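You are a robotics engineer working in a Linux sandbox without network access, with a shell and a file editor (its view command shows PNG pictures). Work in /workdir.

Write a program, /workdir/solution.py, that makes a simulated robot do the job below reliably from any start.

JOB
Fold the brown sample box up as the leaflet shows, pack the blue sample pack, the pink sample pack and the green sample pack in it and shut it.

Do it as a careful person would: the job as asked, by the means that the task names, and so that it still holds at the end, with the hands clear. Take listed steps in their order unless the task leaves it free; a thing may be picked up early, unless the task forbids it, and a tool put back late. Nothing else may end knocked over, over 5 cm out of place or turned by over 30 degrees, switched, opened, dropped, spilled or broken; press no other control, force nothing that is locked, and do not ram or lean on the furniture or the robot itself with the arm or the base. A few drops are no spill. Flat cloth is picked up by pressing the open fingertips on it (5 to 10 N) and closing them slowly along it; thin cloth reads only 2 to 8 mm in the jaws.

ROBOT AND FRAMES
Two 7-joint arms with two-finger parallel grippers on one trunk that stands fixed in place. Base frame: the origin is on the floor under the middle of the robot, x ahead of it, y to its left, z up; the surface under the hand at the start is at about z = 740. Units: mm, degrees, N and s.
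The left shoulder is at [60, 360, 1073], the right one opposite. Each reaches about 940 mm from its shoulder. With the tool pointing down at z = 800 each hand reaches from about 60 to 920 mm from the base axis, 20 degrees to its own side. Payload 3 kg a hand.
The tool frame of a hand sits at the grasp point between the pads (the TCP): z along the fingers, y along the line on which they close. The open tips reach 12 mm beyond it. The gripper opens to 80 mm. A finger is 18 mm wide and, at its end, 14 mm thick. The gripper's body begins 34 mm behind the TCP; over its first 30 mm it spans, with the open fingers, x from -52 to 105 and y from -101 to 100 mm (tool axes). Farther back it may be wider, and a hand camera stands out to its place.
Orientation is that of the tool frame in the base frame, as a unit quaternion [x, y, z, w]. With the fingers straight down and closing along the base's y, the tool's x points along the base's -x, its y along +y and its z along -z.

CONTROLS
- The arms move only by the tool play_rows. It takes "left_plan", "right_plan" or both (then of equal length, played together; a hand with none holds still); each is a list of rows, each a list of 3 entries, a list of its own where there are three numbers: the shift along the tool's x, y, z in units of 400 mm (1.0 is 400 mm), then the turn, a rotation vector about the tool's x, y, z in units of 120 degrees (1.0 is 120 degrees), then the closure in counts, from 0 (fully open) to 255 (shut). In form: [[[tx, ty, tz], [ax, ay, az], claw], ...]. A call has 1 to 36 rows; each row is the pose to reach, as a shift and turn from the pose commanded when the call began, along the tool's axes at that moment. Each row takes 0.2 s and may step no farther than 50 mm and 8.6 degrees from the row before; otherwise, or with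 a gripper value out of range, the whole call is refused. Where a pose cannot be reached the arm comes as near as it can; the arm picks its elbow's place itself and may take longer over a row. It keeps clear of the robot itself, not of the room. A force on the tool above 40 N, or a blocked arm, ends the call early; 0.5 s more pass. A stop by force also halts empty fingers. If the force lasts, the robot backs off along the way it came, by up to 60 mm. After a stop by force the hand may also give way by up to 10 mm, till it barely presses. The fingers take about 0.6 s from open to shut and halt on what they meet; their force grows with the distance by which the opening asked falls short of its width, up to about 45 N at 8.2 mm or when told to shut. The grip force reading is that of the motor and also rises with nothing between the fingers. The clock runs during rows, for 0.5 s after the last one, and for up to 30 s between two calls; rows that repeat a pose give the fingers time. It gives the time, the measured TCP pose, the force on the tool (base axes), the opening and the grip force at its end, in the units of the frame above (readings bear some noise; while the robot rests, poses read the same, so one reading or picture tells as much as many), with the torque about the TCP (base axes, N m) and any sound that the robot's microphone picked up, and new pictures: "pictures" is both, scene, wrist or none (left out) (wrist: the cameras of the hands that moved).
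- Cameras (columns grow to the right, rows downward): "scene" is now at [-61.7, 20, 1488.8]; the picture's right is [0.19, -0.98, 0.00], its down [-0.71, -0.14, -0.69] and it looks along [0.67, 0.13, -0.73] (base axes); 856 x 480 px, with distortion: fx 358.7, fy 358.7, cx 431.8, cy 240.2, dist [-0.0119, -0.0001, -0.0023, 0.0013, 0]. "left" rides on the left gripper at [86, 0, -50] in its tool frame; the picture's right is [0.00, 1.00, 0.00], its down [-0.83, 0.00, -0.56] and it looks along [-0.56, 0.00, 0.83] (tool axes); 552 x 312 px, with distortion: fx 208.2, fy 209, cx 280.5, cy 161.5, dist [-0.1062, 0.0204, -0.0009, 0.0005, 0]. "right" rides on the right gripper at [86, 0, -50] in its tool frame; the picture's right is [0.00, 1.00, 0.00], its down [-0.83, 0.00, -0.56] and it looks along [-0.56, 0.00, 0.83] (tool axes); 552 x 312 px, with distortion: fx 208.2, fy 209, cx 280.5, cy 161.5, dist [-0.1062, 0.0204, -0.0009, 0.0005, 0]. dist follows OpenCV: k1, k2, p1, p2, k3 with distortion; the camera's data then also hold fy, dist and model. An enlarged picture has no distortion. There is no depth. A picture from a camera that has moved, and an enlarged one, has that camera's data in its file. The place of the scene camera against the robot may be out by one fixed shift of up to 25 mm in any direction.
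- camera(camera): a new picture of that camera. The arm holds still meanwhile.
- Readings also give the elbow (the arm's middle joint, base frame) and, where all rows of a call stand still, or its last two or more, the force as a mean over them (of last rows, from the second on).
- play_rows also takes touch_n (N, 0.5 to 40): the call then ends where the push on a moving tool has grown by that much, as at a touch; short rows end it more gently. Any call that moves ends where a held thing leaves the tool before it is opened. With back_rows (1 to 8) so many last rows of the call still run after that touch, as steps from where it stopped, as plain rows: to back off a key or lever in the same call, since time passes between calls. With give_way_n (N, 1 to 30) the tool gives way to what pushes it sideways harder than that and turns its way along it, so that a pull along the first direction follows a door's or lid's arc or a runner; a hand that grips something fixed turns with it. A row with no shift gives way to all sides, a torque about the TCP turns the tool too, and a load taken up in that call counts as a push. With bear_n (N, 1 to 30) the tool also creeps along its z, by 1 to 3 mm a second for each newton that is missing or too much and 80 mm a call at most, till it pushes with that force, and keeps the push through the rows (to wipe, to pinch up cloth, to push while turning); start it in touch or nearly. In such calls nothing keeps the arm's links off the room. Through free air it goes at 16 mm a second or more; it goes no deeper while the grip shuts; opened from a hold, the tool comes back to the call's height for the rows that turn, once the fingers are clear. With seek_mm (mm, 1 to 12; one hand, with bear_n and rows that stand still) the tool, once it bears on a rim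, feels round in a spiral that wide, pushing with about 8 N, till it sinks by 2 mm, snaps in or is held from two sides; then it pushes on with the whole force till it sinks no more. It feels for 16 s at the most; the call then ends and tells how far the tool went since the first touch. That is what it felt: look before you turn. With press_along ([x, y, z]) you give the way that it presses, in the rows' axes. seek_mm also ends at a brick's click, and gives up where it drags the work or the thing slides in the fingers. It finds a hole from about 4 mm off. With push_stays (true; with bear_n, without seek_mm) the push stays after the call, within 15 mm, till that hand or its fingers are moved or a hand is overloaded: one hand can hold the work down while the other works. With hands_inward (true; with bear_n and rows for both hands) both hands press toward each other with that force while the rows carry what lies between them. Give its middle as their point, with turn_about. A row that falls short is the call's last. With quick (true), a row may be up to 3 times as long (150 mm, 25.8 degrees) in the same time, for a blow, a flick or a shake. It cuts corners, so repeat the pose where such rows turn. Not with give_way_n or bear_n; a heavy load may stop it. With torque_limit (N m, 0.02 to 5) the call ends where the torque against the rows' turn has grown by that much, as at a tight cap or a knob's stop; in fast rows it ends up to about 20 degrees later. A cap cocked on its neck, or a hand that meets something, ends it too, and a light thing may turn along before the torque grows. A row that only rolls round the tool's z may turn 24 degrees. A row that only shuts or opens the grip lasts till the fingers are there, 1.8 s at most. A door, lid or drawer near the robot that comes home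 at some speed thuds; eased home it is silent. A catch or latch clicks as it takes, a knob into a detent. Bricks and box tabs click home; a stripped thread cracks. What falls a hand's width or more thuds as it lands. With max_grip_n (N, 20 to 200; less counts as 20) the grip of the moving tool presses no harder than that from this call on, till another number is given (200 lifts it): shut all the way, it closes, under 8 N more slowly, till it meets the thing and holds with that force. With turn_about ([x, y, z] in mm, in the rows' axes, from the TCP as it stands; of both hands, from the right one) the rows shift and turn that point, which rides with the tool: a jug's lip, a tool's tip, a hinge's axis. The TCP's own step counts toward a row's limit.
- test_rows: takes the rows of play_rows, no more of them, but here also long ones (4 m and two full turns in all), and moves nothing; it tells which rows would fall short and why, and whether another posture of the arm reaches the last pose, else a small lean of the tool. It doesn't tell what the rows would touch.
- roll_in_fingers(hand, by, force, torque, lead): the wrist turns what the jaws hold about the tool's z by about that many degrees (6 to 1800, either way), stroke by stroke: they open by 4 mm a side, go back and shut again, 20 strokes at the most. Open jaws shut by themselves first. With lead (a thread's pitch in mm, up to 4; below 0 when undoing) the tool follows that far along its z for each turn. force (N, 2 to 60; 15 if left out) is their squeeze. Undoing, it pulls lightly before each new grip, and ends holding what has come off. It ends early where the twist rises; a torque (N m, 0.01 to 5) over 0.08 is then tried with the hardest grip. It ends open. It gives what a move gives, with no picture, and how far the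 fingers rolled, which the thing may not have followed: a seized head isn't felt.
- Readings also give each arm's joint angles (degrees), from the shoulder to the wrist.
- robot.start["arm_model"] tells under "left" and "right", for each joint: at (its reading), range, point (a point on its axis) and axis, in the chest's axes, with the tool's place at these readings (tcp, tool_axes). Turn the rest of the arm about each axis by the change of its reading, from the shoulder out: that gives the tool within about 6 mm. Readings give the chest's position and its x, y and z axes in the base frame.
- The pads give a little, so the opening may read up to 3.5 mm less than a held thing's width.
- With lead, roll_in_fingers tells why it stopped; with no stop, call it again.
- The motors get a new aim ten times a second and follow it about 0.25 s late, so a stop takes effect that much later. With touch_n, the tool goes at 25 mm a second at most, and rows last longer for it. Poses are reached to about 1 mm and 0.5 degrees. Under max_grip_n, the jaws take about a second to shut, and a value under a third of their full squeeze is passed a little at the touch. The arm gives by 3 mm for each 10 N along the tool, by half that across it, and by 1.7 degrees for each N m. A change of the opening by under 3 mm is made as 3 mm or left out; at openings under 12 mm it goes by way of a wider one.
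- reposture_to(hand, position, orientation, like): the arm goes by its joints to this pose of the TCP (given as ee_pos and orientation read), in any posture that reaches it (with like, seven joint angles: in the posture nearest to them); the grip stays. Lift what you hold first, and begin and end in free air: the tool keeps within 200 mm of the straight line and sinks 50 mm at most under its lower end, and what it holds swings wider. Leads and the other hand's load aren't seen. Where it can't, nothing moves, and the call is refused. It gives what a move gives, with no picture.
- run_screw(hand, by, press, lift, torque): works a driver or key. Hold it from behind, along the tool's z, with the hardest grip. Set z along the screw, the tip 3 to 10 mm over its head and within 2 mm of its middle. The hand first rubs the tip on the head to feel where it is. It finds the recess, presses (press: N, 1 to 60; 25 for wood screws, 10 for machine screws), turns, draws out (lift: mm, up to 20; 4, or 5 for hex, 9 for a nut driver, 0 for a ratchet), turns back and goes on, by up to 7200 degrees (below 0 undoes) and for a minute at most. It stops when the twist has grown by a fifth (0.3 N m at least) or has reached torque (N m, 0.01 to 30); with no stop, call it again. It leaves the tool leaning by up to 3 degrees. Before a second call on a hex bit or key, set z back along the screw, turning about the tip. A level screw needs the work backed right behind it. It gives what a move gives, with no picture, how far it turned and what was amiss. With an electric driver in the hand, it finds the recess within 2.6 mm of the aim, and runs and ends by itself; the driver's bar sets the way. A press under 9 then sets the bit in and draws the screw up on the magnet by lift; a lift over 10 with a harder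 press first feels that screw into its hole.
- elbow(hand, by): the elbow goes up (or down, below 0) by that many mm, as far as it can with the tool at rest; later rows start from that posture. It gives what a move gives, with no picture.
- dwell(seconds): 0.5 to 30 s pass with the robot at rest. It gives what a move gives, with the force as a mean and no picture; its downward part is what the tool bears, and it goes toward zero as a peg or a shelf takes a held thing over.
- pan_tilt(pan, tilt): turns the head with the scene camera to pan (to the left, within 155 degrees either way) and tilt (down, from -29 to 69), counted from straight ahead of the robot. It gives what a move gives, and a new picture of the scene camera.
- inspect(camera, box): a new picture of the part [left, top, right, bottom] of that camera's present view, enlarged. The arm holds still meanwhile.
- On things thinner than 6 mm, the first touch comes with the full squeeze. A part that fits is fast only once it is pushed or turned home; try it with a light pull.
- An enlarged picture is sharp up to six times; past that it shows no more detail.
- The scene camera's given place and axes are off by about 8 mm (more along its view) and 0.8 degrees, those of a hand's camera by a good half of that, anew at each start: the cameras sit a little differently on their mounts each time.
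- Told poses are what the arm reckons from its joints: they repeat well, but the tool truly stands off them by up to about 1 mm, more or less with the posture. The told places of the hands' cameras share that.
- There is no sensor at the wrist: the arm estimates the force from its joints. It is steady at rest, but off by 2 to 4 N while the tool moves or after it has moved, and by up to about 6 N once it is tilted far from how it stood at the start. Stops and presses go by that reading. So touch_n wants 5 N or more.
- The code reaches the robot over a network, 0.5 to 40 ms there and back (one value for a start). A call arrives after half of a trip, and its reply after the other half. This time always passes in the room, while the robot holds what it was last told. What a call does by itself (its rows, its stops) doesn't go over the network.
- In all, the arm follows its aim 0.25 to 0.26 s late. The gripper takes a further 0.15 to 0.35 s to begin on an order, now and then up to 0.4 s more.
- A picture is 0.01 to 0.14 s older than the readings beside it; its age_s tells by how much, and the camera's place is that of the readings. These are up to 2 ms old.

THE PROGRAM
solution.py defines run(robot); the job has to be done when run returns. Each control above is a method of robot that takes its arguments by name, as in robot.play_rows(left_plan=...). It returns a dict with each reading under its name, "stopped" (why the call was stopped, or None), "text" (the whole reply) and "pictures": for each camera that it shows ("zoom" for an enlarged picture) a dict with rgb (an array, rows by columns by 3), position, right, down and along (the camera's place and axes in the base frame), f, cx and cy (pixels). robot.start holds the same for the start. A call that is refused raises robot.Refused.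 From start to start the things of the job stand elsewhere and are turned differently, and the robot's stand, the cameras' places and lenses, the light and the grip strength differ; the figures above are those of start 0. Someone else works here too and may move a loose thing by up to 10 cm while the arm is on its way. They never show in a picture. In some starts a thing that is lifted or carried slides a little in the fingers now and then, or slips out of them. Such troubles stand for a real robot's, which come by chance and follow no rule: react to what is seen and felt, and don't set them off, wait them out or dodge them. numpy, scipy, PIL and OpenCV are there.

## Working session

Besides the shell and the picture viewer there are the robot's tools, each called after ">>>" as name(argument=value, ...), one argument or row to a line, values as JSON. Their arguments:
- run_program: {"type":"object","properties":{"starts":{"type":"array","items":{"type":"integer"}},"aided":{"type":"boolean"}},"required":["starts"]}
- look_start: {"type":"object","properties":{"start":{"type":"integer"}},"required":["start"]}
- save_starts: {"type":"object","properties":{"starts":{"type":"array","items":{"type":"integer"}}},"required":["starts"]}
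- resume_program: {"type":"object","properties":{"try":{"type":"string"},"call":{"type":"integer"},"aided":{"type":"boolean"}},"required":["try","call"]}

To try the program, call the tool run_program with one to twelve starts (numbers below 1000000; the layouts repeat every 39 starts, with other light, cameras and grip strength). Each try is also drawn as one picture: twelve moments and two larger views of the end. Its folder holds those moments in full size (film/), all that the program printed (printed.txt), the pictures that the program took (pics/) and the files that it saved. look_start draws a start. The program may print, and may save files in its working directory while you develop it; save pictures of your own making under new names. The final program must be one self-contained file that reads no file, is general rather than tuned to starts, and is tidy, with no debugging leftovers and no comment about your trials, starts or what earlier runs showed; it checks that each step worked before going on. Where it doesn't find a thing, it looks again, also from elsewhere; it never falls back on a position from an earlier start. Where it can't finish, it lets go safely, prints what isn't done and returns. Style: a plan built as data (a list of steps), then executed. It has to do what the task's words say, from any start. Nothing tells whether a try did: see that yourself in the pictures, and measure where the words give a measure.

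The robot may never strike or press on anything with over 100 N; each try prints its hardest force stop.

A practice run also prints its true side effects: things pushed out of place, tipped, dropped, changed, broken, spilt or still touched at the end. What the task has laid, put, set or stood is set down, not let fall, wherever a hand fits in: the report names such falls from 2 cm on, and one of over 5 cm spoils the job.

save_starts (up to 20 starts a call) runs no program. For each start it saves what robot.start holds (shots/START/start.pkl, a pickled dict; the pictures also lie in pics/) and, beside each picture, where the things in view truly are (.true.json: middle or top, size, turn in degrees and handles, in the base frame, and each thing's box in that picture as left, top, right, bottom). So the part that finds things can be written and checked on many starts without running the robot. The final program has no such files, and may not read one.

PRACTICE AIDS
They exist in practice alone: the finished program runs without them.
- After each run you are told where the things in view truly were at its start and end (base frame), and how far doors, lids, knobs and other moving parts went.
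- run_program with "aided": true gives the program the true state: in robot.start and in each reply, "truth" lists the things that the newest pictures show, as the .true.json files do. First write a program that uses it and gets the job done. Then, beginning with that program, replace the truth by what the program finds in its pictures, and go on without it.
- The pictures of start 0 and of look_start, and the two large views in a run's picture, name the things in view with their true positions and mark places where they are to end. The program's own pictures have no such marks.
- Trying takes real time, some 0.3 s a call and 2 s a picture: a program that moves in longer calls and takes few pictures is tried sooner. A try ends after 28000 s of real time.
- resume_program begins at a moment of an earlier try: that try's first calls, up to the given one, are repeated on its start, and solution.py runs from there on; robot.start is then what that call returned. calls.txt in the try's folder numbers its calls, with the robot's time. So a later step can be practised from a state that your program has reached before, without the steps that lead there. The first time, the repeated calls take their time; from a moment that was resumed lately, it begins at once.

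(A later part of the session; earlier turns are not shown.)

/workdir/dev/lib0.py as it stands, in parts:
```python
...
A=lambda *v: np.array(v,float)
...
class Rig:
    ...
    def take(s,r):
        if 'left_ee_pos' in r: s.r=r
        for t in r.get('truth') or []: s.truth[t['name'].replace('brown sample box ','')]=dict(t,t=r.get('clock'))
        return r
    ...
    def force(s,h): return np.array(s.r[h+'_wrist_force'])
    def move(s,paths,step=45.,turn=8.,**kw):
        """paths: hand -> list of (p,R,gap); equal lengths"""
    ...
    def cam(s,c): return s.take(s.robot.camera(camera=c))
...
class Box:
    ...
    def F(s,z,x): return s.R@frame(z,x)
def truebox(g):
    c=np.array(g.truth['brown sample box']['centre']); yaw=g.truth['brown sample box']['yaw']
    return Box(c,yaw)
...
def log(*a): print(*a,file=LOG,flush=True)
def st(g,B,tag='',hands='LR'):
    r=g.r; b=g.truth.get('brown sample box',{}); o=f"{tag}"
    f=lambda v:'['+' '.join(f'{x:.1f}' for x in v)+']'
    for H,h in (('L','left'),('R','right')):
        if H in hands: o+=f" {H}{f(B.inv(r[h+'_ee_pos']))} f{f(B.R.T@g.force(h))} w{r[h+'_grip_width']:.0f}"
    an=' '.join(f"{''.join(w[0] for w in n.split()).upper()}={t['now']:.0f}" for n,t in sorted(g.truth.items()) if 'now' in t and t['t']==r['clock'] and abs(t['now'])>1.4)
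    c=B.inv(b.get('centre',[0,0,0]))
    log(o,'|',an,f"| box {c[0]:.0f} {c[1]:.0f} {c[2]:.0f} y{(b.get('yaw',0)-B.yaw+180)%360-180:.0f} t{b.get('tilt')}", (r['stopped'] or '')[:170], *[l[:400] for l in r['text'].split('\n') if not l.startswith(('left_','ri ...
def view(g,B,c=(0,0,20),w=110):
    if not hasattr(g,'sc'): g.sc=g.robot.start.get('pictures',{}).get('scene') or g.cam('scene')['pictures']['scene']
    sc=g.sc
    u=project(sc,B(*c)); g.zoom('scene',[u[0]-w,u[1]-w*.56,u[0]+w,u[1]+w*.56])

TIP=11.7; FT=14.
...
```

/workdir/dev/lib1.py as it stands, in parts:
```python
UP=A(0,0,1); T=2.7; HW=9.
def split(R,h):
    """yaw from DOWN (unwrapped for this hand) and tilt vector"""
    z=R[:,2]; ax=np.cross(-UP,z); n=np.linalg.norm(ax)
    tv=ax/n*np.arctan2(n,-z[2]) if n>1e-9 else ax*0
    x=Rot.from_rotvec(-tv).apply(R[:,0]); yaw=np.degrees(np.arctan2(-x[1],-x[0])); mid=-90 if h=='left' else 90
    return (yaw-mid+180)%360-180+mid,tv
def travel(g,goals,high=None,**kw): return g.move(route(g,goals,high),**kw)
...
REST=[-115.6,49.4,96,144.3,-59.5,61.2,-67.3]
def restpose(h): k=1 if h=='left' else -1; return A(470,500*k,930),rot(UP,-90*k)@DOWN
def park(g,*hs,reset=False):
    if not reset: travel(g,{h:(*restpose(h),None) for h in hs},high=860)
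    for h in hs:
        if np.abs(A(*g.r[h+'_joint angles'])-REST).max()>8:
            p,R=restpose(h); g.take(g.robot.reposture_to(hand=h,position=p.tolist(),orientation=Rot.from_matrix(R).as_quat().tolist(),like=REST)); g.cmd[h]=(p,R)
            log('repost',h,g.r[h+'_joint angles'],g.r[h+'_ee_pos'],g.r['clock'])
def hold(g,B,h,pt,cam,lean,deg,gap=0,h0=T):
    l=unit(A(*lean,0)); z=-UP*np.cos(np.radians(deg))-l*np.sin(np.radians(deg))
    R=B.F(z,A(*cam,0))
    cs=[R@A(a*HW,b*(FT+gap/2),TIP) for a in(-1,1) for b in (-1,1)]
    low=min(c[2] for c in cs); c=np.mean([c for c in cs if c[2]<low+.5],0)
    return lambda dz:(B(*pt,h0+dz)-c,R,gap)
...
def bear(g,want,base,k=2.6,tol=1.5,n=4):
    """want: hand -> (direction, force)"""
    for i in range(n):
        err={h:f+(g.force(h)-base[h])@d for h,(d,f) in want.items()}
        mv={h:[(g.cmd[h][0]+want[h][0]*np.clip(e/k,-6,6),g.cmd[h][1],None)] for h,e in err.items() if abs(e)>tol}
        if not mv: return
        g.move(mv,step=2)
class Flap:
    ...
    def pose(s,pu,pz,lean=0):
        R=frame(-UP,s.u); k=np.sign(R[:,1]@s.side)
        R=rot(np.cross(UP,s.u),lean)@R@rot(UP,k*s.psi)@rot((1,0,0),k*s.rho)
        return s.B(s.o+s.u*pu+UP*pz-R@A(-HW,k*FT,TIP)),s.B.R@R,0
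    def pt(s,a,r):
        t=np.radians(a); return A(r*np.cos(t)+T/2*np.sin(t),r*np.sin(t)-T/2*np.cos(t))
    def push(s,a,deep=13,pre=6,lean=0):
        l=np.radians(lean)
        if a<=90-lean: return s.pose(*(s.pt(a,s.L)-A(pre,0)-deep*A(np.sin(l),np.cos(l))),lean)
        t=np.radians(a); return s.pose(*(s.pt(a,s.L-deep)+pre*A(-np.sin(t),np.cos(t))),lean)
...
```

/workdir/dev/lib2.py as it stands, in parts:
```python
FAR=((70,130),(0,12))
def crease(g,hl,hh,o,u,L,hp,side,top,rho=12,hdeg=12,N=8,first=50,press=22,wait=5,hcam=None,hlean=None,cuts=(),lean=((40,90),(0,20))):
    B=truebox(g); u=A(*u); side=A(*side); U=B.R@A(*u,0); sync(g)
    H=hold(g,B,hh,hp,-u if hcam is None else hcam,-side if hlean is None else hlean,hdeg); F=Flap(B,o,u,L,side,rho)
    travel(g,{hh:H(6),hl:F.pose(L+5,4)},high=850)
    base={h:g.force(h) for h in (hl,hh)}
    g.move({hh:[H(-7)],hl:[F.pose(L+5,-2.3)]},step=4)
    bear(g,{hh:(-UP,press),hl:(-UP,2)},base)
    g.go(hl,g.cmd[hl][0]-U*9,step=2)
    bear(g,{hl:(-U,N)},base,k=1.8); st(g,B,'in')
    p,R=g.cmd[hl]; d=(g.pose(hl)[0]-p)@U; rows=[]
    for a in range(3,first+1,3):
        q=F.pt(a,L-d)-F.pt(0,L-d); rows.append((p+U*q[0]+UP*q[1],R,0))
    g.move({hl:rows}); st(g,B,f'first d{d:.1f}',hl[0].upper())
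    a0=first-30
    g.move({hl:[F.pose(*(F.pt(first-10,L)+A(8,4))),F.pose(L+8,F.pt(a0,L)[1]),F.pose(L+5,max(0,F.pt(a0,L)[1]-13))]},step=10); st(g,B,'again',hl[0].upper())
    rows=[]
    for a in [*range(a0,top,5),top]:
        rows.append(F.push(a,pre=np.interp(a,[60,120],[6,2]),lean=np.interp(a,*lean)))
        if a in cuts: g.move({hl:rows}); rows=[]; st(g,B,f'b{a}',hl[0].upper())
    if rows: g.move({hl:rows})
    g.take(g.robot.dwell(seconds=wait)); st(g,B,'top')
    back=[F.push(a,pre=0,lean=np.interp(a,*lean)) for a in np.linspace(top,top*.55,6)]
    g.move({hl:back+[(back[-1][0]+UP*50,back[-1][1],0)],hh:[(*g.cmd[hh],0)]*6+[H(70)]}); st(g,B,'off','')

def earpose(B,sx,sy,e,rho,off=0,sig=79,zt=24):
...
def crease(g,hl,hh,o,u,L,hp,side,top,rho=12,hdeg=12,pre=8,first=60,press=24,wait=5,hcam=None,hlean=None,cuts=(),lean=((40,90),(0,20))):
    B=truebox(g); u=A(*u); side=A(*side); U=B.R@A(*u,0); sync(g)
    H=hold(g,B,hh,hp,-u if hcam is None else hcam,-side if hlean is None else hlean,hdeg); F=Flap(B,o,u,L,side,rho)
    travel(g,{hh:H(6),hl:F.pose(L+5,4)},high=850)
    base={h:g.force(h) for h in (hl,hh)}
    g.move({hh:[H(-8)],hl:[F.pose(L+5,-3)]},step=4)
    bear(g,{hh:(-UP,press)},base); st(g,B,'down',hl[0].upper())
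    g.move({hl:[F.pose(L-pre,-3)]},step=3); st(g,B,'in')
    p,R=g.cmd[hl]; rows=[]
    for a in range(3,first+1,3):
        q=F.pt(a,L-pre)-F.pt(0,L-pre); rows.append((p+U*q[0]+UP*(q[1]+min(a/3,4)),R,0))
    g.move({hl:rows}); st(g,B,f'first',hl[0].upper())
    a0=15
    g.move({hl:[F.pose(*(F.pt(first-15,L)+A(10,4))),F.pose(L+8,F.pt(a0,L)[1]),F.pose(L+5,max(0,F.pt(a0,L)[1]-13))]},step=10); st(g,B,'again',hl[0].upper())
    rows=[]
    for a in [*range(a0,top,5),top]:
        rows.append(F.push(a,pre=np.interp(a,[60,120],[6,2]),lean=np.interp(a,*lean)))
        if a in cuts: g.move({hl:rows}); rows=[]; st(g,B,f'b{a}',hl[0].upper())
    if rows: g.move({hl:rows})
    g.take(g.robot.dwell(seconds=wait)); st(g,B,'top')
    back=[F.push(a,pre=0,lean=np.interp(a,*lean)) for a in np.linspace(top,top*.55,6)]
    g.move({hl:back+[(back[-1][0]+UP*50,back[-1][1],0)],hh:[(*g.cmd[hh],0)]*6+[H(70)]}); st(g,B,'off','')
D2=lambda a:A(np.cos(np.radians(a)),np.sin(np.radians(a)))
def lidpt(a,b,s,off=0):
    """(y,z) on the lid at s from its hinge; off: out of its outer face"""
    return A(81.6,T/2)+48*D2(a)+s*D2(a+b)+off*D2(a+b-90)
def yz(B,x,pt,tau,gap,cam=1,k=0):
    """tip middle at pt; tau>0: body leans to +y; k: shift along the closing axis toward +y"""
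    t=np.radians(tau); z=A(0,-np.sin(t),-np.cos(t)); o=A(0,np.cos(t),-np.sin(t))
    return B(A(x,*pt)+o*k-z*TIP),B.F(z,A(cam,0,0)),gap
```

```bash
cd /workdir; grep -n camera runs/041*/calls.txt | tail -4; cat >> dev/lib2.py <<'E'
def sync(g,*hs): pass
def home(g,*hs):
    for h in hs or ('left','right'):
        p,R=restpose(h); g.take(g.robot.reposture_to(hand=h,position=p.tolist(),orientation=Rot.from_matrix(R).as_quat().tolist(),like=REST)); g.cmd[h]=(p,R)
def earpush(B,sx,e,rho=40,off=0,z=25):
    t=np.radians(e); d=A(-sx*np.sin(t),np.cos(t)); m=A(sx*np.cos(t),np.sin(t))
    c=A(sx*91.5,78.2)+rho*d+(T/2+off)*m+A(-sx*FT,HW)
    return B(*c,z+TIP),B.F(-UP,(0,1,0)),0
E
cat > dev/e23.py <<'E'
def run(robot):
    g=Rig(robot); home(g); log(g.r['text']); g.cam('scene'); B=truebox(g); st(g,B)
    H=hold(g,B,'left',(0,-55),(0,-1),(0,-1),10)
    travel(g,{'left':H(6),'right':earpush(B,-1,80,off=8)},high=850); base={'left':g.force('left')}
    g.move({'left':[H(-7)]},step=4); bear(g,{'left':(-UP,20)},base)
    g.move({'right':[earpush(B,-1,e) for e in range(80,166,5)]}); st(g,B,'top','R')
    g.move({'right':[earpush(B,-1,e) for e in range(160,69,-10)]}); st(g,B,'back','R')
    park(g,'left','right'); g.cam('scene'); st(g,B,'ears')
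    crease(g,'left','right',(87,188),(1,0),39.5,(-45,265),(0,-1),130,pre=7)
    crease(g,'right','left',(-87,250),(-1,0),39.5,(35,170),(0,1),130,lean=FAR,pre=7)
    park(g,'left','right')
    crease(g,'right','left',(0,282.6),(0,1),39.4,(0,170),(1,0),172,rho=0,hlean=(0,-1),hdeg=12,lean=((40,90),(0,15)),pre=7)
    park(g,'left','right'); g.cam('scene'); st(g,B,'end')
    view(g,truebox(g),(0,110,20),120)
E
./mk e23
```

```text
120:120 231.1 s camera
121:121 231.1 s camera
139:139 335.4 s camera
176:176 446.9 s camera
```

>>> resume_program(
  try="041_start30",
  call=139,
  aided=true,
)

```text
start 30: the program ran to its end; ended at 465 s after 49 calls; force stops 0; side effects: none; picture: runs/042_start30/film.png
truly, at the start (base frame, mm): brown sample box middle [572.0, -144.0, 741.0], turned 167.0 degrees; blue sample pack middle [436.0, 266.0, 749.0], turned 95.0 degrees; brown sample box inside top [572.0, -146.0, 743.0], turned 167.0 degrees; pink sample pack middle [534.0, 167.0, 749.0], turned -6.0 degrees; green sample pack middle [673.0, 184.0, 749.0], turned -93.0 degrees; brown sample box right side middle [459.0, -119.0, 741.0], turned to 0.0 degrees (shut 90.0, open 0.0); brown sample box back wall middle [549.0, -248.0, 741.0], turned to -0.0 degrees (shut 90.0, open 0.0); brown sample box right back ear middle [436.0, -221.0, 741.0], turned to 0.0 degrees (shut 90.0, open 0.0); brown sample box front wall middle [596.0, -41.0, 741.0], turned to -0.0 degrees (shut 90.0, open 0.0); brown sample box right front ear middle [483.0, -14.0, 741.0], turned to -0.0 degrees (shut 90.0, open 0.0); brown sample box left side middle [685.0, -170.0, 741.0], turned to 0.0 degrees (shut 90.0, open 0.0); brown sample box wall top middle [602.0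, -15.0, 741.0], turned to -0.0 degrees (shut 90.0, open 0.0); brown sample box left back ear middle [662.0, -273.0, 741.0], turned to 0.0 degrees (shut 90.0, open 0.0); brown sample box lid middle [527.0, -346.0, 741.0], turned to 0.0 degrees (shut 90.0, open 0.0); brown sample box right lid wing middle [423.0, -325.0, 741.0], turned to 0.0 degrees (shut 90.0, open 0.0); brown sample box inner wall middle [608.0, 12.0, 741.0], turned to 0.0 degrees (shut 90.0, open 0.0)
truly, at the end (base frame, mm): brown sample box middle [587.0, -154.0, 742.0], turned 163.0 degrees; blue sample pack middle [436.0, 266.0, 749.0], turned 95.0 degrees; brown sample box inside top [586.0, -156.0, 743.0], turned 163.0 degrees; pink sample pack middle [534.0, 167.0, 749.0], turned -6.0 degrees; green sample pack middle [673.0, 184.0, 749.0], turned -93.0 degrees; brown sample box lid flap middle [498.0, -443.0, 742.0], turned to 0.2 degrees (shut 90.0, open 0.0); brown sample box right lid wing middle [436.0, -327.0, 759.0], turned to 70.7 degrees (shut 90.0, open 0.0); brown sample box lid middle [526.0, -352.0, 741.0], turned to 0.1 degrees (shut 90.0, open 0.0); brown sample box left lid wing middle [613.0, -381.0, 759.0], turned to 76.1 degrees (shut 90.0, open 0.0); brown sample box back wall middle [556.0, -256.0, 742.0], turned to -0.1 degrees (shut 90.0, open 0.0); brown sample box right back ear middle [502.0, -208.0, 766.0], turned to 95.5 degrees (shut 90.0, open 0.0); brown sample box left back ear middle [626.0, -248.0, 766.0], turned to 90.2 degrees (shut 90.0, open 0.0); brown sample box right side middle [499.0, -128.0, 766.0], turned to 89.2 degrees (shut 90.0, open 0.0); brown sample box left side middle [675.0, -181.0, 766.0], turned to 88.9 degrees (shut 90.0, open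 0.0)
truly, parts that move: brown sample box right side turns from 90 (shut) to 0 (open) degrees: 0 at the start, 0 to 89.3 on the way, 89.2 at the end; brown sample box back wall turns from 90 (shut) to 0 (open) degrees: -0 at the start, -0.1 to -0 on the way, -0.1 at the end; brown sample box right back ear turns from 90 (shut) to 0 (open) degrees: 0 at the start, 0 to 158.9 on the way, 95.5 at the end; brown sample box front wall turns from 90 (shut) to 0 (open) degrees: -0 at the start, -0 to 89.4 on the way, 89.4 at the end; brown sample box right front ear turns from 90 (shut) to 0 (open) degrees: -0 at the start, -0 to -0 on the way, -0 at the end; brown sample box left side turns from 90 (shut) to 0 (open) degrees: 0 at the start, 0 to 89 on the way, 88.9 at the end; brown sample box wall top turns from 90 (shut) to 0 (open) degrees: -0 at the start, -0 to 85 on the way, 84.8 at the end; brown sample box left back ear turns from 90 (shut) to 0 (open) degrees: 0 at the start, 0 to 164 on the way, 90.2 at the end
```

```bash
cd /workdir; ./L | sed -E 's/ (IW|LS|RS|WT|RFE|LFE|FW)=[-0-9]+//g'; tail -2 runs/042*/calls.txt
```

```text
clock: 337.2
left_ee_pos: [469.8, 499.9, 930.3]
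left_orientation: [0.707, 0.707, -0.001, -0.003]
left_wrist_force: [-0.1, 1.0, -1.3]
left_ft_torque: [-0.17, -0.09, -0.08]
left_grip_width: 0.0
left_gripper_force: 18.7
left_joint angles: [-115.7, 47.9, 96.1, 144.2, -58.3, 60.5, -67.8]
left_elbow: [34.9, 600.8, 1290.9]
right_ee_pos: [469.8, -500.4, 929.7]
right_orientation: [0.709, -0.705, 0.001, 0.001]
right_wrist_force: [0.6, -1.1, 0.3]
right_ft_torque: [0.06, 0.1, -0.08]
right_grip_width: 0.0
right_gripper_force: 19.0
right_joint angles: [-115.8, 49.1, 96.0, 144.3, -59.5, 61.0, -67.6]
right_elbow: [31.9, -606.2, 1286.0]
chest position: [-0.0, -0.0, 1072.8]
chest axes: [[1.0, 0.0, 0.0], [0.0, 1.0, 0.0], [0.0, 0.0, 1.0]]
head pan, tilt: [4.6, 49.2]
 L[270.8 -600.3 190.3] f[0.4 -0.9 -1.3] w0 R[11.9 365.9 189.7] f[-0.9 0.9 0.3] w0 |  | box 0 0 1 y0 t0 
top R[-65.2 48.9 37.2] f[1.4 1.0 1.1] w0 | LBE=164 RBE=95 | box -1 1 1 y0 t0 
back R[-39.7 102.1 37.4] f[-1.6 0.7 -1.0] w0 | LBE=90 RBE=95 | box -1 1 1 y0 t0 
ears L[271.0 -600.4 190.1] f[2.5 2.3 1.3] w0 R[12.4 365.7 189.8] f[-1.0 1.4 -1.2] w0 |  | box -1 1 2 y0 t0 
down L[143.4 195.5 14.2] f[0.3 0.4 1.4] w0 | LBE=90 RBE=95 | box 0 0 2 y0 t0 
in L[137.4 196.1 14.4] f[14.3 -3.1 4.8] w0 R[-46.2 253.7 15.4] f[0.9 4.2 21.1] w0 | LBE=90 RBE=95 | box -1 -0 2 y0 t0 
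first L[120.0 194.6 45.4] f[8.2 -4.3 3.0] w0 | LBE=90 RBE=95 RLW=51 | box -5 -1 2 y0 t0 
again L[144.4 196.0 15.9] f[0.7 -0.7 -0.9] w0 | LBE=90 RBE=95 RLW=22 | box -5 -1 2 y0 t0 
top L[86.1 195.5 33.0] f[2.7 -0.6 1.6] w0 R[-47.4 253.3 15.4] f[-2.1 2.8 21.1] w0 | LBE=90 RBE=95 RLW=123 | box -6 -2 2 y-1 t0 
off | LBE=90 RBE=95 RLW=71 | box -6 -1 2 y-1 t0 
down R[-143.5 242.8 14.9] f[-1.6 1.1 2.6] w0 | LBE=90 RBE=100 RLW=71 | box -1 1 2 y1 t0 
in L[34.8 182.9 14.8] f[12.0 -5.3 23.3] w0 R[-137.7 246.2 15.2] f[-20.0 5.8 -1.7] w0 | LBE=90 RBE=100 RLW=71 | box -3 2 2 y0 t0 
first R[-119.7 245.8 48.6] f[-8.6 8.8 3.2] w0 | LBE=90 LLW=58 RBE=100 RLW=71 | box -3 2 2 y0 t0 
again R[-143.6 242.5 16.3] f[-0.5 2.1 -0.6] w0 | LBE=90 LLW=26 RBE=100 RLW=71 | box -3 2 2 y0 t0 
top L[34.2 183.5 15.1] f[7.5 -1.3 21.1] w0 R[-84.8 242.7 33.8] f[-5.8 3.0 0.7] w0 | LBE=90 LLW=132 RBE=100 RLW=71 | box -4 3 2 y-1 t0 
off | LBE=90 LLW=76 RBE=96 RLW=71 | box -4 1 2 y-1 t0 
repost left [-115.7, 48.4, 96.0, 144.2, -58.7, 60.7, -67.6] [469.8, 500.3, 930.0] 418.2
down R[-10.1 340.3 57.4] f[-0.7 0.4 2.9] w0 | LBE=90 LLW=76 RBE=96 RLW=71 | box 0 0 2 y0 t0  left hand out of reach, approached as far as the arm can: row 1 (row 1: the arm is stretched; short by 3.0 mm and 0.0 degrees)
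in L[5.0 172.1 33.3] f[-1.3 2.0 -1.5] w0 R[-10.2 328.4 57.6] f[-1.0 0.9 0.7] w0 | LBE=90 LLW=76 RBE=96 RLW=71 | box 0 0 2 y0 t0 
first R[-9.6 313.7 90.2] f[0.2 0.9 -1.8] w0 | LBE=90 LLW=76 RBE=96 RLW=71 | box 0 0 2 y0 t0 
again R[-9.6 340.4 61.2] f[0.3 1.5 1.3] w0 | LBE=90 LLW=76 RBE=96 RLW=71 | box 0 0 2 y0 t0 
top L[5.0 172.1 33.3] f[-0.4 0.2 0.5] w0 R[-10.2 272.2 60.2] f[1.1 1.8 0.6] w0 | LBE=90 LLW=76 RBE=96 RLW=71 | box 0 0 2 y0 t0 
off | LBE=90 LLW=76 RBE=96 RLW=71 | box 0 0 2 y0 t0 
repost left [-115.7, 48.9, 96.0, 144.1, -58.8, 60.9, -67.6] [470.1, 500.0, 930.5] 464.4
repost right [-115.9, 48.8, 96.1, 144.3, -59.1, 60.7, -67.3] [470.1, -500.3, 930.3] 465.4
end L[270.3 -600.4 190.3] f[-0.9 0.5 -0.9] w0 R[11.6 365.8 190.3] f[-0.1 0.2 -0.4] w0 |  | box -12 1 2 y-2 t0 
187 465.4 s camera
188 465.5 s inspect
```

```bash
cd /workdir; cat > dev/e24.py <<'E'
def run(robot):
    g=Rig(robot); home(g); g.cam('scene'); B=truebox(g); st(g,B)
    travel(g,{'left':yz(B,0,(-78.2,28),0,30,-1)},high=850)
    g.move({'left':[yz(B,0,(-78.2,28),0,0,-1)]}); st(g,B,'pinch')
    B=Box((570,-40),180)
    g.move({'left':[yz(B,0,(-78.2,28),0,0,-1)]},step=20); st(g,B,'moved')
    g.move({'left':[yz(B,0,(-78.2,28),0,30,-1)]*3+[yz(B,0,(-78.2,90),0,30,-1)]}); st(g,B,'rel')
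    park(g,'left'); g.cam('scene'); st(g,B)
    crease(g,'right','left',(0,282.6),(0,1),39.4,(0,170),(1,0),172,rho=0,hlean=(0,-1),hdeg=12,lean=((40,90),(0,15)),pre=7)
    park(g,'left','right'); g.cam('scene'); B=truebox(g); st(g,B,'flap')
    c=g.truth['lid flap']['now']
    fl=lambda a,r:lidpt(a,0,153)+r*D2(a+c)
    travel(g,{'left':yz(B,0,(-78.2,28),0,30,-1),'right':yz(B,0,fl(0,24),0,30,-1)},high=850)
    g.move({'left':[yz(B,0,(-78.2,28),0,0,-1)],'right':[yz(B,0,fl(0,24),0,0,-1)]}); st(g,B,'pinch')
    for top in (15,30,45):
        g.move({'right':[yz(B,0,fl(a,24),-a*.7,0,-1) for a in np.linspace(top-15,top,4)[1:]]},step=15); g.cam('scene'); st(g,B,f'a{top}')
    g.move({'right':[yz(B,0,fl(a,24),-a*.7,0,-1) for a in (40,30,22)]},step=15)
    g.move({'right':[yz(B,0,fl(22,24),-15,30,-1)]*3+[yz(B,0,fl(22,80),-15,30,-1)]}); g.cam('scene'); st(g,B,'rel'); view(g,B,(0,110,20),120)
E
./mk e24
```

```text
(no output)
```

>>> resume_program(
  try="042_start30",
  call=187,
  aided=true,
)

```text
start 30: the program ran to its end; ended at 529 s after 33 calls; force stops 1, the hardest at 40 N; side effects: sample box front is still touched; sample box inner is still touched; picture: runs/043_start30/film.png
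truly, at the start (base frame, mm): brown sample box middle [572.0, -144.0, 741.0], turned 167.0 degrees; blue sample pack middle [436.0, 266.0, 749.0], turned 95.0 degrees; brown sample box inside top [572.0, -146.0, 743.0], turned 167.0 degrees; pink sample pack middle [534.0, 167.0, 749.0], turned -6.0 degrees; green sample pack middle [673.0, 184.0, 749.0], turned -93.0 degrees; brown sample box right side middle [459.0, -119.0, 741.0], turned to 0.0 degrees (shut 90.0, open 0.0); brown sample box back wall middle [549.0, -248.0, 741.0], turned to -0.0 degrees (shut 90.0, open 0.0); brown sample box right back ear middle [436.0, -221.0, 741.0], turned to 0.0 degrees (shut 90.0, open 0.0); brown sample box front wall middle [596.0, -41.0, 741.0], turned to -0.0 degrees (shut 90.0, open 0.0); brown sample box right front ear middle [483.0, -14.0, 741.0], turned to -0.0 degrees (shut 90.0, open 0.0); brown sample box left side middle [685.0, -170.0, 741.0], turned to 0.0 degrees (shut 90.0, open 0.0); brown sample box wall top middle [602.0, -15.0, 741.0], turned to -0.0 degrees (shut 90.0, open 0.0); brown sample box left back ear middle [662.0, -273.0, 741.0], turned to 0.0 degrees (shut 90.0, open 0.0); brown sample box lid middle [527.0, -346.0, 741.0], turned to 0.0 degrees (shut 90.0, open 0.0); brown sample box right lid wing middle [423.0, -325.0, 741.0], turned to 0.0 degrees (shut 90.0, open 0.0); brown sample box inner wall middle [608.0, 12.0, 741.0], turned to 0.0 degrees (shut 90.0, open 0.0)
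truly, at the end (base frame, mm): brown sample box middle [569.0, 10.0, 742.0], turned -180.0 degrees; blue sample pack middle [436.0, 266.0, 749.0], turned 95.0 degrees; brown sample box inside top [569.0, 8.0, 743.0], turned -180.0 degrees; pink sample pack middle [534.0, 167.0, 749.0], turned -6.0 degrees; green sample pack middle [673.0, 184.0, 749.0], turned -93.0 degrees; brown sample box wall top middle [569.0, 88.0, 790.0], turned to 80.8 degrees (shut 90.0, open 0.0); brown sample box inner wall middle [569.0, 85.0, 767.0], turned to 99.2 degrees (shut 90.0, open 0.0); brown sample box front wall middle [569.0, 92.0, 766.0], turned to 89.6 degrees (shut 90.0, open 0.0); brown sample box left side middle [661.0, 10.0, 766.0], turned to 89.0 degrees (shut 90.0, open 0.0); brown sample box right side middle [477.0, 10.0, 766.0], turned to 89.1 degrees (shut 90.0, open 0.0); brown sample box lid flap middle [569.0, -288.0, 759.0], turned to 37.9 degrees (shut 90.0, open 0.0); brown sample box right back ear middle [504.0, -66.0, 766.0], turned to 94.8 degrees (shut 90.0, open 0.0); brown sample box left back ear middle [634.0, -68.0, 766.0], turned to 89.7 degrees (shut 90.0, open 0.0); brown sample box lid middle [569.0, -196.0, 745.0], turned to -1.0 degrees (shut 90.0, open 0.0); brown sample box left lid wing middle [660.0, -199.0, 763.0], turned to 76.0 degrees (shut 90.0, open 0.0); brown sample box right lid wing middle [476.0, -199.0, 762.0], turned to 70.6 degrees (shut 90.0, open 0.0)
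truly, parts that move: brown sample box right side turns from 90 (shut) to 0 (open) degrees: 0 at the start, 0 to 89.3 on the way, 89.1 at the end; brown sample box back wall turns from 90 (shut) to 0 (open) degrees: -0 at the start, -0.2 to -0 on the way, -0.2 at the end; brown sample box right back ear turns from 90 (shut) to 0 (open) degrees: 0 at the start, 0 to 100.3 on the way, 94.8 at the end; brown sample box front wall turns from 90 (shut) to 0 (open) degrees: -0 at the start, -0 to 90.5 on the way, 89.6 at the end; brown sample box right front ear turns from 90 (shut) to 0 (open) degrees: -0 at the start, -0 to -0 on the way, -0 at the end; brown sample box left side turns from 90 (shut) to 0 (open) degrees: 0 at the start, 0 to 89 on the way, 89 at the end; brown sample box wall top turns from 90 (shut) to 0 (open) degrees: -0 at the start, -0 to 84.9 on the way, 80.8 at the end; brown sample box left back ear turns from 90 (shut) to 0 (open) degrees: 0 at the start, 0 to 164 on the way, 89.7 at the end
```

```bash
cd /workdir; ./L | sed -E 's/ (IW|LS|RS|WT|RFE|LFE|FW)=[-0-9]+//g'; tail -2 runs/043*/calls.txt
```

```text
 L[303.2 -591.1 190.1] f[-1.1 -0.0 -1.1] w0 R[10.5 365.0 189.9] f[-1.1 0.4 0.3] w0 |  | box 0 0 2 y0 t0 
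pinch L[-0.1 -77.8 39.7] f[0.6 1.0 -2.3] w9 R[10.5 364.7 189.8] f[0.1 0.7 0.0] w0 | LBE=90 RBE=95 RLW=71 | box 0 0 2 y0 t0 
moved L[0.1 -78.3 39.8] f[-0.9 1.3 -2.2] w9 R[99.5 459.6 189.7] f[-0.4 0.9 -0.1] w0 | LBE=90 RBE=95 | box 0 0 2 y0 t0 
rel L[0.0 -77.6 102.1] f[-1.8 0.9 -0.2] w30 R[99.9 460.0 190.0] f[-0.1 1.1 -0.1] w0 | LBE=90 RBE=95 | box 0 0 2 y0 t0 
 L[100.1 -540.2 190.2] f[0.8 1.4 -1.7] w30 R[99.8 459.9 190.0] f[0.5 1.2 0.8] w0 |  | box 0 0 2 y0 t0 
down R[-10.0 340.8 12.2] f[0.7 3.4 4.8] w0 | LBE=90 LLW=76 RBE=95 RLW=71 | box 0 1 1 y0 t0 
in L[-1.1 177.2 15.9] f[4.2 -6.3 20.2] w0 R[-10.3 334.8 12.3] f[-0.1 16.8 5.7] w0 | LBE=90 LLW=76 RBE=95 RLW=71 | box 0 1 2 y0 t0 
first R[-10.2 316.9 45.1] f[1.3 10.4 5.4] w0 | LBE=90 LLW=76 LF=57 RBE=95 RLW=71 | box 0 1 2 y0 t0 
again R[-10.1 339.9 13.1] f[0.7 2.6 0.2] w0 | LBE=90 LLW=76 LF=25 RBE=95 RLW=71 | box 0 1 2 y0 t0 
top L[-1.7 176.8 16.5] f[-0.1 0.5 0.7] w0 R[-10.7 336.3 12.5] f[0.6 2.4 -0.4] w0 | LBE=90 LLW=76 LF=25 RBE=95 RLW=71 | box 0 0 2 y0 t0  stops so far: 1, the hardest at 40 N
off | LBE=90 LLW=76 LF=26 RBE=95 RLW=71 | box 1 -51 2 y0 t0  stops so far: 1, the hardest at 40 N
flap L[99.6 -488.1 203.5] f[-0.6 0.9 -0.9] w0 R[99.4 510.8 189.2] f[1.7 0.5 -1.6] w0 |  | box 0 0 2 y0 t0  stops so far: 1, the hardest at 40 N
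pinch L[-1.6 -80.5 53.0] f[0.4 -4.4 -0.3] w9 R[-0.6 306.9 27.1] f[1.4 8.8 10.8] w14 | LLW=76 LF=32 RBE=95 RLW=71 | box -0 -3 2 y0 t0  stops so far: 1, the hardest at 40 N
a15 L[-1.0 -77.5 52.8] f[-0.4 2.4 -1.8] w9 R[0.8 290.7 80.4] f[-0.0 -1.4 -0.6] w6 |  | box 0 1 2 y0 t0  stops so far: 1, the hardest at 40 N
a30 L[-1.1 -77.1 53.0] f[-2.0 1.1 -1.9] w9 R[0.1 264.7 132.2] f[-0.4 2.0 0.0] w5 |  | box 0 2 5 y0 t2  stops so far: 1, the hardest at 40 N
a45 L[-1.0 -77.0 53.0] f[-0.6 0.7 -0.8] w9 R[0.6 225.7 176.0] f[0.3 0.2 0.6] w3 |  | box 0 3 7 y0 t3  stops so far: 1, the hardest at 40 N
rel L[-1.1 -77.4 53.0] f[0.5 2.1 -1.0] w9 R[0.4 318.4 146.4] f[0.9 0.4 -1.5] w30 |  | box 0 1 2 y0 t0  stops so far: 1, the hardest at 40 N
219 528.6 s camera
220 528.7 s inspect
```

```bash
cd /workdir; grep -n camera runs/043*/calls.txt | tail -8; python3 - <<'E'
s=open('dev/lib1.py').read()
s=s.replace("if a<=90-lean: return s.pose(*(s.pt(a,s.L)-A(pre,0)-deep*A(np.sin(l),np.cos(l))),lean)","if a<=90-lean: return s.pose(*np.maximum(s.pt(a,s.L)-A(pre,0)-deep*A(np.sin(l),np.cos(l)),(-99,.5)),lean)")
open('dev/lib1.py','w').write(s)
s=open('dev/e24.py').read().split('\n')
s=s[:2]+s[8:]
open('dev/e25.py','w').write('\n'.join(s))
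E
cat dev/e25.py | head -5; ./mk e25
```

```text
187:187 465.1 s camera
190:190 466.7 s camera
196:196 480.2 s camera
208:208 510.0 s camera
212:212 521.3 s camera
214:214 523.1 s camera
216:216 524.9 s camera
219:219 528.6 s camera
def run(robot):
    g=Rig(robot); home(g); g.cam('scene'); B=truebox(g); st(g,B)
    crease(g,'right','left',(0,282.6),(0,1),39.4,(0,170),(1,0),172,rho=0,hlean=(0,-1),hdeg=12,lean=((40,90),(0,15)),pre=7)
    park(g,'left','right'); g.cam('scene'); B=truebox(g); st(g,B,'flap')
    c=g.truth['lid flap']['now']
```

>>> resume_program(
  try="043_start30",
  call=196,
  aided=true,
)

```text
start 30: the program ran to its end; ended at 532 s after 27 calls; force stops 1, the hardest at 40 N; side effects: sample box front is still touched; sample box inner is still touched; picture: runs/044_start30/film.png
truly, at the start (base frame, mm): brown sample box middle [572.0, -144.0, 741.0], turned 167.0 degrees; blue sample pack middle [436.0, 266.0, 749.0], turned 95.0 degrees; brown sample box inside top [572.0, -146.0, 743.0], turned 167.0 degrees; pink sample pack middle [534.0, 167.0, 749.0], turned -6.0 degrees; green sample pack middle [673.0, 184.0, 749.0], turned -93.0 degrees; brown sample box right side middle [459.0, -119.0, 741.0], turned to 0.0 degrees (shut 90.0, open 0.0); brown sample box back wall middle [549.0, -248.0, 741.0], turned to -0.0 degrees (shut 90.0, open 0.0); brown sample box right back ear middle [436.0, -221.0, 741.0], turned to 0.0 degrees (shut 90.0, open 0.0); brown sample box front wall middle [596.0, -41.0, 741.0], turned to -0.0 degrees (shut 90.0, open 0.0); brown sample box right front ear middle [483.0, -14.0, 741.0], turned to -0.0 degrees (shut 90.0, open 0.0); brown sample box left side middle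 [685.0, -170.0, 741.0], turned to 0.0 degrees (shut 90.0, open 0.0); brown sample box wall top middle [602.0, -15.0, 741.0], turned to -0.0 degrees (shut 90.0, open 0.0); brown sample box left back ear middle [662.0, -273.0, 741.0], turned to 0.0 degrees (shut 90.0, open 0.0); brown sample box lid middle [527.0, -346.0, 741.0], turned to 0.0 degrees (shut 90.0, open 0.0); brown sample box right lid wing middle [423.0, -325.0, 741.0], turned to 0.0 degrees (shut 90.0, open 0.0); brown sample box inner wall middle [608.0, 12.0, 741.0], turned to 0.0 degrees (shut 90.0, open 0.0)
truly, at the end (base frame, mm): brown sample box middle [569.0, -15.0, 742.0], turned 179.0 degrees; blue sample pack middle [436.0, 266.0, 749.0], turned 95.0 degrees; brown sample box inside top [569.0, -17.0, 743.0], turned 179.0 degrees; pink sample pack middle [534.0, 167.0, 749.0], turned -6.0 degrees; green sample pack middle [673.0, 184.0, 749.0], turned -93.0 degrees; brown sample box wall top middle [570.0, 63.0, 790.0], turned to 82.9 degrees (shut 90.0, open 0.0); brown sample box inner wall middle [570.0, 60.0, 767.0], turned to 97.0 degrees (shut 90.0, open 0.0); brown sample box front wall middle [570.0, 67.0, 766.0], turned to 89.5 degrees (shut 90.0, open 0.0); brown sample box left side middle [661.0, -17.0, 766.0], turned to 88.9 degrees (shut 90.0, open 0.0); brown sample box right side middle [477.0, -14.0, 766.0], turned to 89.1 degrees (shut 90.0, open 0.0); brown sample box lid flap middle [565.0, -317.0, 744.0], turned to 6.1 degrees (shut 90.0, open 0.0); brown sample box right back ear middle [503.0, -90.0, 766.0], turned to 94.9 degrees (shut 90.0, open 0.0); brown sample box left back ear middle [633.0, -95.0, 766.0], turned to 89.7 degrees (shut 90.0, open 0.0); brown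 sample box lid middle [566.0, -221.0, 742.0], turned to 0.0 degrees (shut 90.0, open 0.0); brown sample box left lid wing middle [657.0, -226.0, 759.0], turned to 76.0 degrees (shut 90.0, open 0.0); brown sample box right lid wing middle [473.0, -223.0, 759.0], turned to 70.6 degrees (shut 90.0, open 0.0)
truly, parts that move: brown sample box right side turns from 90 (shut) to 0 (open) degrees: 0 at the start, 0 to 89.2 on the way, 89.1 at the end; brown sample box back wall turns from 90 (shut) to 0 (open) degrees: -0 at the start, -0.1 to -0 on the way, -0 at the end; brown sample box right back ear turns from 90 (shut) to 0 (open) degrees: 0 at the start, 0 to 95.5 on the way, 94.9 at the end; brown sample box front wall turns from 90 (shut) to 0 (open) degrees: -0 at the start, -0 to 89.8 on the way, 89.5 at the end; brown sample box right front ear turns from 90 (shut) to 0 (open) degrees: -0 at the start, -0 to -0 on the way, -0 at the end; brown sample box left side turns from 90 (shut) to 0 (open) degrees: 0 at the start, 0 to 88.9 on the way, 88.9 at the end; brown sample box wall top turns from 90 (shut) to 0 (open) degrees: -0 at the start, -0 to 84.8 on the way, 82.9 at the end; brown sample box left back ear turns from 90 (shut) to 0 (open) degrees: 0 at the start, 0 to 90.2 on the way, 89.7 at the end
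```

```bash
cd /workdir; ./L | sed -E 's/ (IW|LS|RS|WT|RFE|LFE|FW)=[-0-9]+//g'; tail -2 runs/044*/calls.txt
```

```text
 L[100.2 -539.9 190.0] f[1.6 1.3 -2.0] w30 R[99.9 460.0 190.0] f[0.6 1.1 0.5] w0 |  | box 0 0 2 y0 t0 
down R[-9.7 340.7 12.6] f[3.3 2.5 4.9] w0 | LBE=90 LLW=76 RBE=95 RLW=71 | box 0 0 1 y0 t0 
in L[-1.1 177.5 16.4] f[-1.4 1.4 -0.6] w0 R[-11.0 335.9 12.6] f[1.7 0.4 0.4] w3 | LBE=90 LLW=76 RBE=95 RLW=71 | box -1 -1 2 y-1 t0 stopped in row 4 (right hand): the force on the tool passed its limit at 40 N (the readings are from afte
first R[-11.3 320.7 44.6] f[3.1 2.5 -1.0] w0 | LBE=90 LLW=76 RBE=95 RLW=71 | box -1 -1 1 y-1 t0  stops so far: 1, the hardest at 40 N
again R[-9.9 339.9 12.5] f[0.2 1.3 -0.9] w0 | LBE=90 LLW=76 RBE=95 RLW=71 | box -1 -1 2 y-1 t0  stops so far: 1, the hardest at 40 N
top L[-1.1 177.2 16.4] f[-0.7 -0.2 2.7] w0 R[-10.7 274.0 17.0] f[1.4 6.2 11.3] w0 | LBE=90 LLW=76 RBE=95 RLW=71 | box -0 -26 2 y0 t0  stops so far: 1, the hardest at 40 N
off | LBE=90 LLW=76 LF=6 RBE=95 RLW=71 | box -0 -26 1 y-1 t0  stops so far: 1, the hardest at 40 N
flap L[110.5 -510.6 204.7] f[1.6 1.9 0.5] w0 R[91.4 487.6 189.3] f[0.9 -0.3 -0.7] w0 |  | box 0 0 1 y0 t0  stops so far: 1, the hardest at 40 N
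pinch L[-0.6 -77.8 53.8] f[-0.0 -3.2 -0.9] w9 R[-0.2 306.5 15.4] f[1.5 3.4 2.8] w0 | LLW=76 RBE=95 RLW=71 | box 0 0 2 y0 t0  stops so far: 1, the hardest at 40 N
a15 L[-0.4 -77.0 53.5] f[-1.3 -0.0 0.3] w9 R[0.1 295.9 72.9] f[0.2 -0.4 -0.1] w0 |  | box 1 1 2 y0 t0  stops so far: 1, the hardest at 40 N
a30 L[-0.3 -76.9 53.5] f[-0.9 0.1 0.3] w9 R[0.2 271.3 126.7] f[2.1 1.2 1.8] w0 |  | box 1 1 2 y0 t0  stops so far: 1, the hardest at 40 N
a45 L[-0.2 -76.9 53.6] f[-0.6 -0.0 0.7] w9 R[0.2 233.0 171.9] f[-0.3 0.5 2.0] w0 |  | box 1 1 2 y0 t0  stops so far: 1, the hardest at 40 N
rel L[-0.1 -77.4 53.6] f[-0.2 0.1 -0.2] w9 R[0.2 335.5 125.1] f[1.1 1.5 -0.9] w30 |  | box 1 1 2 y0 t0  stops so far: 1, the hardest at 40 N
222 531.9 s camera
223 531.9 s inspect
```

```bash
cd /workdir; python3 - <<'E'
s=open('dev/lib2.py').read()
old="""    g.move({hl:[F.pose(L-pre,-3)]},step=3); st(g,B,'in')
    p,R=g.cmd[hl]; rows=[]
    for a in range(3,first+1,3):
        q=F.pt(a,L-pre)-F.pt(0,L-pre); rows.append((p+U*q[0]+UP*(q[1]+min(a/3,4)),R,0))"""
new="""    z0=g.pose(hl)[0][2]; z=-3+(z0-g.cmd[hl][0][2])-.7; F.o[2]+=z+.7+T/2
    log('touch',z+.7+T/2)
    z=-T/2-.7
    g.move({hl:[F.pose(L+5,z)]+[F.pose(L+5-k,z) for k in (2,4,6)]}); st(g,B,'slide',hl[0].upper())
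    z-=np.clip(g.pose(hl)[0][2]-z0-.3,0,1.5)
    g.move({hl:[F.pose(L-pre,z)]},step=2); st(g,B,'in')
    p,R=g.cmd[hl]; rows=[]
    for a in range(3,first+1,3):
        q=F.pt(a,L-pre)-F.pt(0,L-pre); rows.append((p+U*q[0]+UP*(q[1]+min(a/3,2)),R,0))"""
assert old in s
s=s.replace(old,new).replace("F.pose(L+5,max(0,F.pt(a0,L)[1]-13))]},step=10); st(g,B,'again',hl[0].upper())\n    rows=[]\n    for a in [*range(a0,top,5),top]:\n        rows.append(F.push(a,pre=np.interp(a,[60,120],[6,2]),lean=np.interp(a,*lean)))\n        if a in cuts: g.move({hl:rows}); rows=[]; st(g,B,f'b{a}',hl[0].upper())\n    if rows: g.move({hl:rows})\n    g.take(g.robot.dwell(seconds=wait)); st(g,B,'top')\n    back=[F.push(a,pre=0,lean=np.interp(a,*lean)) for a in np.linspace(top,top*.55,6)]\n    g.move({hl:back+[(back[-1][0]+UP*50,back[-1][1],0)],hh:[(*g.cmd[hh],0)]*6+[H(70)]}); st(g,B,'off','')\nD2","F.pose(L+5,max(1.5,F.pt(a0,L)[1]-13))]},step=10); st(g,B,'again',hl[0].upper())\n    rows=[]\n    for a in [*range(a0,top,5),top]:\n        rows.append(F.push(a,pre=np.interp(a,[60,120],[6,2]),lean=np.interp(a,*lean)))\n        if a in cuts: g.move({hl:rows}); rows=[]; st(g,B,f'b{a}',hl[0].upper())\n    if rows: g.move({hl:rows})\n    g.take(g.robot.dwell(seconds=wait)); st(g,B,'top')\n    back=[F.push(a,pre=0,lean=np.interp(a,*lean)) for a in np.linspace(top,top*.55,6)]\n    g.move({hl:back+[(back[-1][0]+UP*50,back[-1][1],0)],hh:[(*g.cmd[hh],0)]*6+[H(70)]}); st(g,B,'off','')\nD2")
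open('dev/lib2.py','w').write(s)
s=open('dev/lib1.py').read()
s=s.replace("(-99,.5))","(-99,1.5))")
open('dev/lib1.py','w').write(s)
E
./mk e25
```

```text
(no output)
```

>>> resume_program(
  try="043_start30",
  call=196,
  aided=true,
)

```text
start 30: the program ran to its end; ended at 534 s after 29 calls; force stops 0; side effects: sample box front is still touched; sample box inner is still touched; picture: runs/045_start30/film.png
truly, at the start (base frame, mm): brown sample box middle [572.0, -144.0, 741.0], turned 167.0 degrees; blue sample pack middle [436.0, 266.0, 749.0], turned 95.0 degrees; brown sample box inside top [572.0, -146.0, 743.0], turned 167.0 degrees; pink sample pack middle [534.0, 167.0, 749.0], turned -6.0 degrees; green sample pack middle [673.0, 184.0, 749.0], turned -93.0 degrees; brown sample box right side middle [459.0, -119.0, 741.0], turned to 0.0 degrees (shut 90.0, open 0.0); brown sample box back wall middle [549.0, -248.0, 741.0], turned to -0.0 degrees (shut 90.0, open 0.0); brown sample box right back ear middle [436.0, -221.0, 741.0], turned to 0.0 degrees (shut 90.0, open 0.0); brown sample box front wall middle [596.0, -41.0, 741.0], turned to -0.0 degrees (shut 90.0, open 0.0); brown sample box right front ear middle [483.0, -14.0, 741.0], turned to -0.0 degrees (shut 90.0, open 0.0); brown sample box left side middle [685.0, -170.0, 741.0], turned to 0.0 degrees (shut 90.0, open 0.0); brown sample box wall top middle [602.0, -15.0, 741.0], turned to -0.0 degrees (shut 90.0, open 0.0); brown sample box left back ear middle [662.0, -273.0, 741.0], turned to 0.0 degrees (shut 90.0, open 0.0); brown sample box lid middle [527.0, -346.0, 741.0], turned to 0.0 degrees (shut 90.0, open 0.0); brown sample box right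 lid wing middle [423.0, -325.0, 741.0], turned to 0.0 degrees (shut 90.0, open 0.0); brown sample box inner wall middle [608.0, 12.0, 741.0], turned to 0.0 degrees (shut 90.0, open 0.0)
truly, at the end (base frame, mm): brown sample box middle [570.0, -40.0, 742.0], turned -180.0 degrees; blue sample pack middle [436.0, 266.0, 749.0], turned 95.0 degrees; brown sample box inside top [570.0, -42.0, 743.0], turned -180.0 degrees; pink sample pack middle [534.0, 167.0, 749.0], turned -6.0 degrees; green sample pack middle [673.0, 184.0, 749.0], turned -93.0 degrees; brown sample box wall top middle [570.0, 38.0, 790.0], turned to 83.1 degrees (shut 90.0, open 0.0); brown sample box inner wall middle [570.0, 35.0, 767.0], turned to 97.3 degrees (shut 90.0, open 0.0); brown sample box front wall middle [570.0, 42.0, 766.0], turned to 89.6 degrees (shut 90.0, open 0.0); brown sample box lid flap middle [571.0, -318.0, 793.0], turned to 80.6 degrees (shut 90.0, open 0.0); brown sample box left side middle [662.0, -40.0, 766.0], turned to 88.9 degrees (shut 90.0, open 0.0); brown sample box right side middle [478.0, -40.0, 766.0], turned to 89.1 degrees (shut 90.0, open 0.0); brown sample box lid middle [570.0, -245.0, 758.0], turned to 12.1 degrees (shut 90.0, open 0.0); brown sample box right lid wing middle [477.0, -244.0, 775.0], turned to 70.6 degrees (shut 90.0, open 0.0); brown sample box left lid wing middle [662.0, -244.0, 776.0], turned to 76.0 degrees (shut 90.0, open 0.0); brown sample box right back ear middle [505.0, -116.0, 766.0], turned to 95.2 degrees (shut 90.0, open 0.0); brown sample box left back ear middle [635.0, -118.0, 766.0], turned to 90.1 degrees (shut 90.0, open 0.0)
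truly, parts that move: brown sample box right side turns from 90 (shut) to 0 (open) degrees: 0 at the start, 0 to 89.2 on the way, 89.1 at the end; brown sample box back wall turns from 90 (shut) to 0 (open) degrees: -0 at the start, -0.1 to -0 on the way, -0.1 at the end; brown sample box right back ear turns from 90 (shut) to 0 (open) degrees: 0 at the start, 0 to 95.3 on the way, 95.2 at the end; brown sample box front wall turns from 90 (shut) to 0 (open) degrees: -0 at the start, -0 to 90.3 on the way, 89.6 at the end; brown sample box right front ear turns from 90 (shut) to 0 (open) degrees: -0 at the start, -0 to -0 on the way, -0 at the end; brown sample box left side turns from 90 (shut) to 0 (open) degrees: 0 at the start, 0 to 88.9 on the way, 88.9 at the end; brown sample box wall top turns from 90 (shut) to 0 (open) degrees: -0 at the start, -0 to 83.5 on the way, 83.1 at the end; brown sample box left back ear turns from 90 (shut) to 0 (open) degrees: 0 at the start, 0 to 90.1 on the way, 90.1 at the end
```

```bash
cd /workdir; ./L | sed -E 's/ (IW|LS|RS|WT|RFE|LFE|FW)=[-0-9]+//g'; tail -2 runs/045*/calls.txt
```

```text
 L[100.2 -539.9 190.0] f[1.6 1.3 -2.0] w30 R[99.9 460.0 190.0] f[0.6 1.1 0.5] w0 |  | box 0 0 2 y0 t0 
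down R[-9.9 340.7 12.6] f[2.0 3.7 3.8] w0 | LBE=90 LLW=76 RBE=95 RLW=71 | box 0 1 1 y0 t0 
touch 0.9000000000000683
slide R[-9.7 335.5 12.4] f[0.1 5.1 -0.2] w0 | LBE=90 LLW=76 RBE=95 RLW=71 | box 0 1 2 y0 t0 
in L[-0.7 177.1 15.9] f[3.3 -5.1 22.1] w0 R[-9.8 334.7 12.2] f[3.5 16.4 3.9] w0 | LBE=90 LLW=76 RBE=95 RLW=71 | box 0 1 2 y0 t0 
first R[-10.0 316.1 45.6] f[0.8 10.7 4.3] w0 | LBE=90 LLW=76 LF=58 RBE=95 RLW=71 | box 0 1 2 y0 t0 
again R[-10.1 340.1 15.1] f[0.1 1.6 0.6] w0 | LBE=90 LLW=76 LF=26 RBE=95 RLW=71 | box 0 1 2 y0 t0 
top L[-1.0 177.2 15.9] f[2.7 -4.3 22.3] w0 R[-10.0 273.2 18.1] f[0.9 5.2 11.1] w0 | LBE=90 LLW=76 LF=166 RBE=95 RLW=71 | box 0 1 2 y0 t0 
off | LBE=90 LLW=76 LF=98 RBE=95 RLW=71 | box 0 0 2 y0 t0 
flap L[99.9 -540.2 189.9] f[-1.6 0.4 -0.3] w0 R[100.1 459.4 189.8] f[0.9 1.4 -1.6] w0 |  | box 0 0 2 y0 t0 
pinch L[-0.2 -79.3 39.7] f[-0.4 -1.1 -1.0] w9 R[0.4 280.7 36.3] f[-0.4 4.2 1.0] w2 | LBE=90 LLW=76 LF=91 RBE=95 RLW=71 | box -0 -1 2 y0 t0 
a15 L[-0.6 -80.2 39.8] f[-1.1 -3.1 -1.6] w9 R[0.2 266.1 86.8] f[2.0 5.7 -0.3] w2 |  | box -1 -2 2 y0 t0 
a30 L[-0.6 -79.8 39.7] f[-0.1 -3.8 -0.9] w9 R[-0.1 238.7 132.3] f[1.4 4.7 0.7] w2 |  | box -1 -2 1 y0 t0 
a45 L[0.1 -78.1 39.9] f[0.2 -1.1 -1.4] w9 R[0.7 199.2 167.4] f[-0.9 1.7 2.8] w2 |  | box 0 0 2 y0 t0 
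rel L[-0.0 -77.9 40.0] f[-0.1 1.1 -2.0] w9 R[0.6 225.4 156.9] f[-2.5 1.3 -0.6] w30 |  | box 0 0 2 y0 t0 
224 534.1 s camera
225 534.1 s inspect
```

View /workdir/runs/045_start30/pics/225_zoom.png

```text
The path /workdir/runs/045_start30/pics/225_zoom.png does not exist. Please provide a valid path.
```

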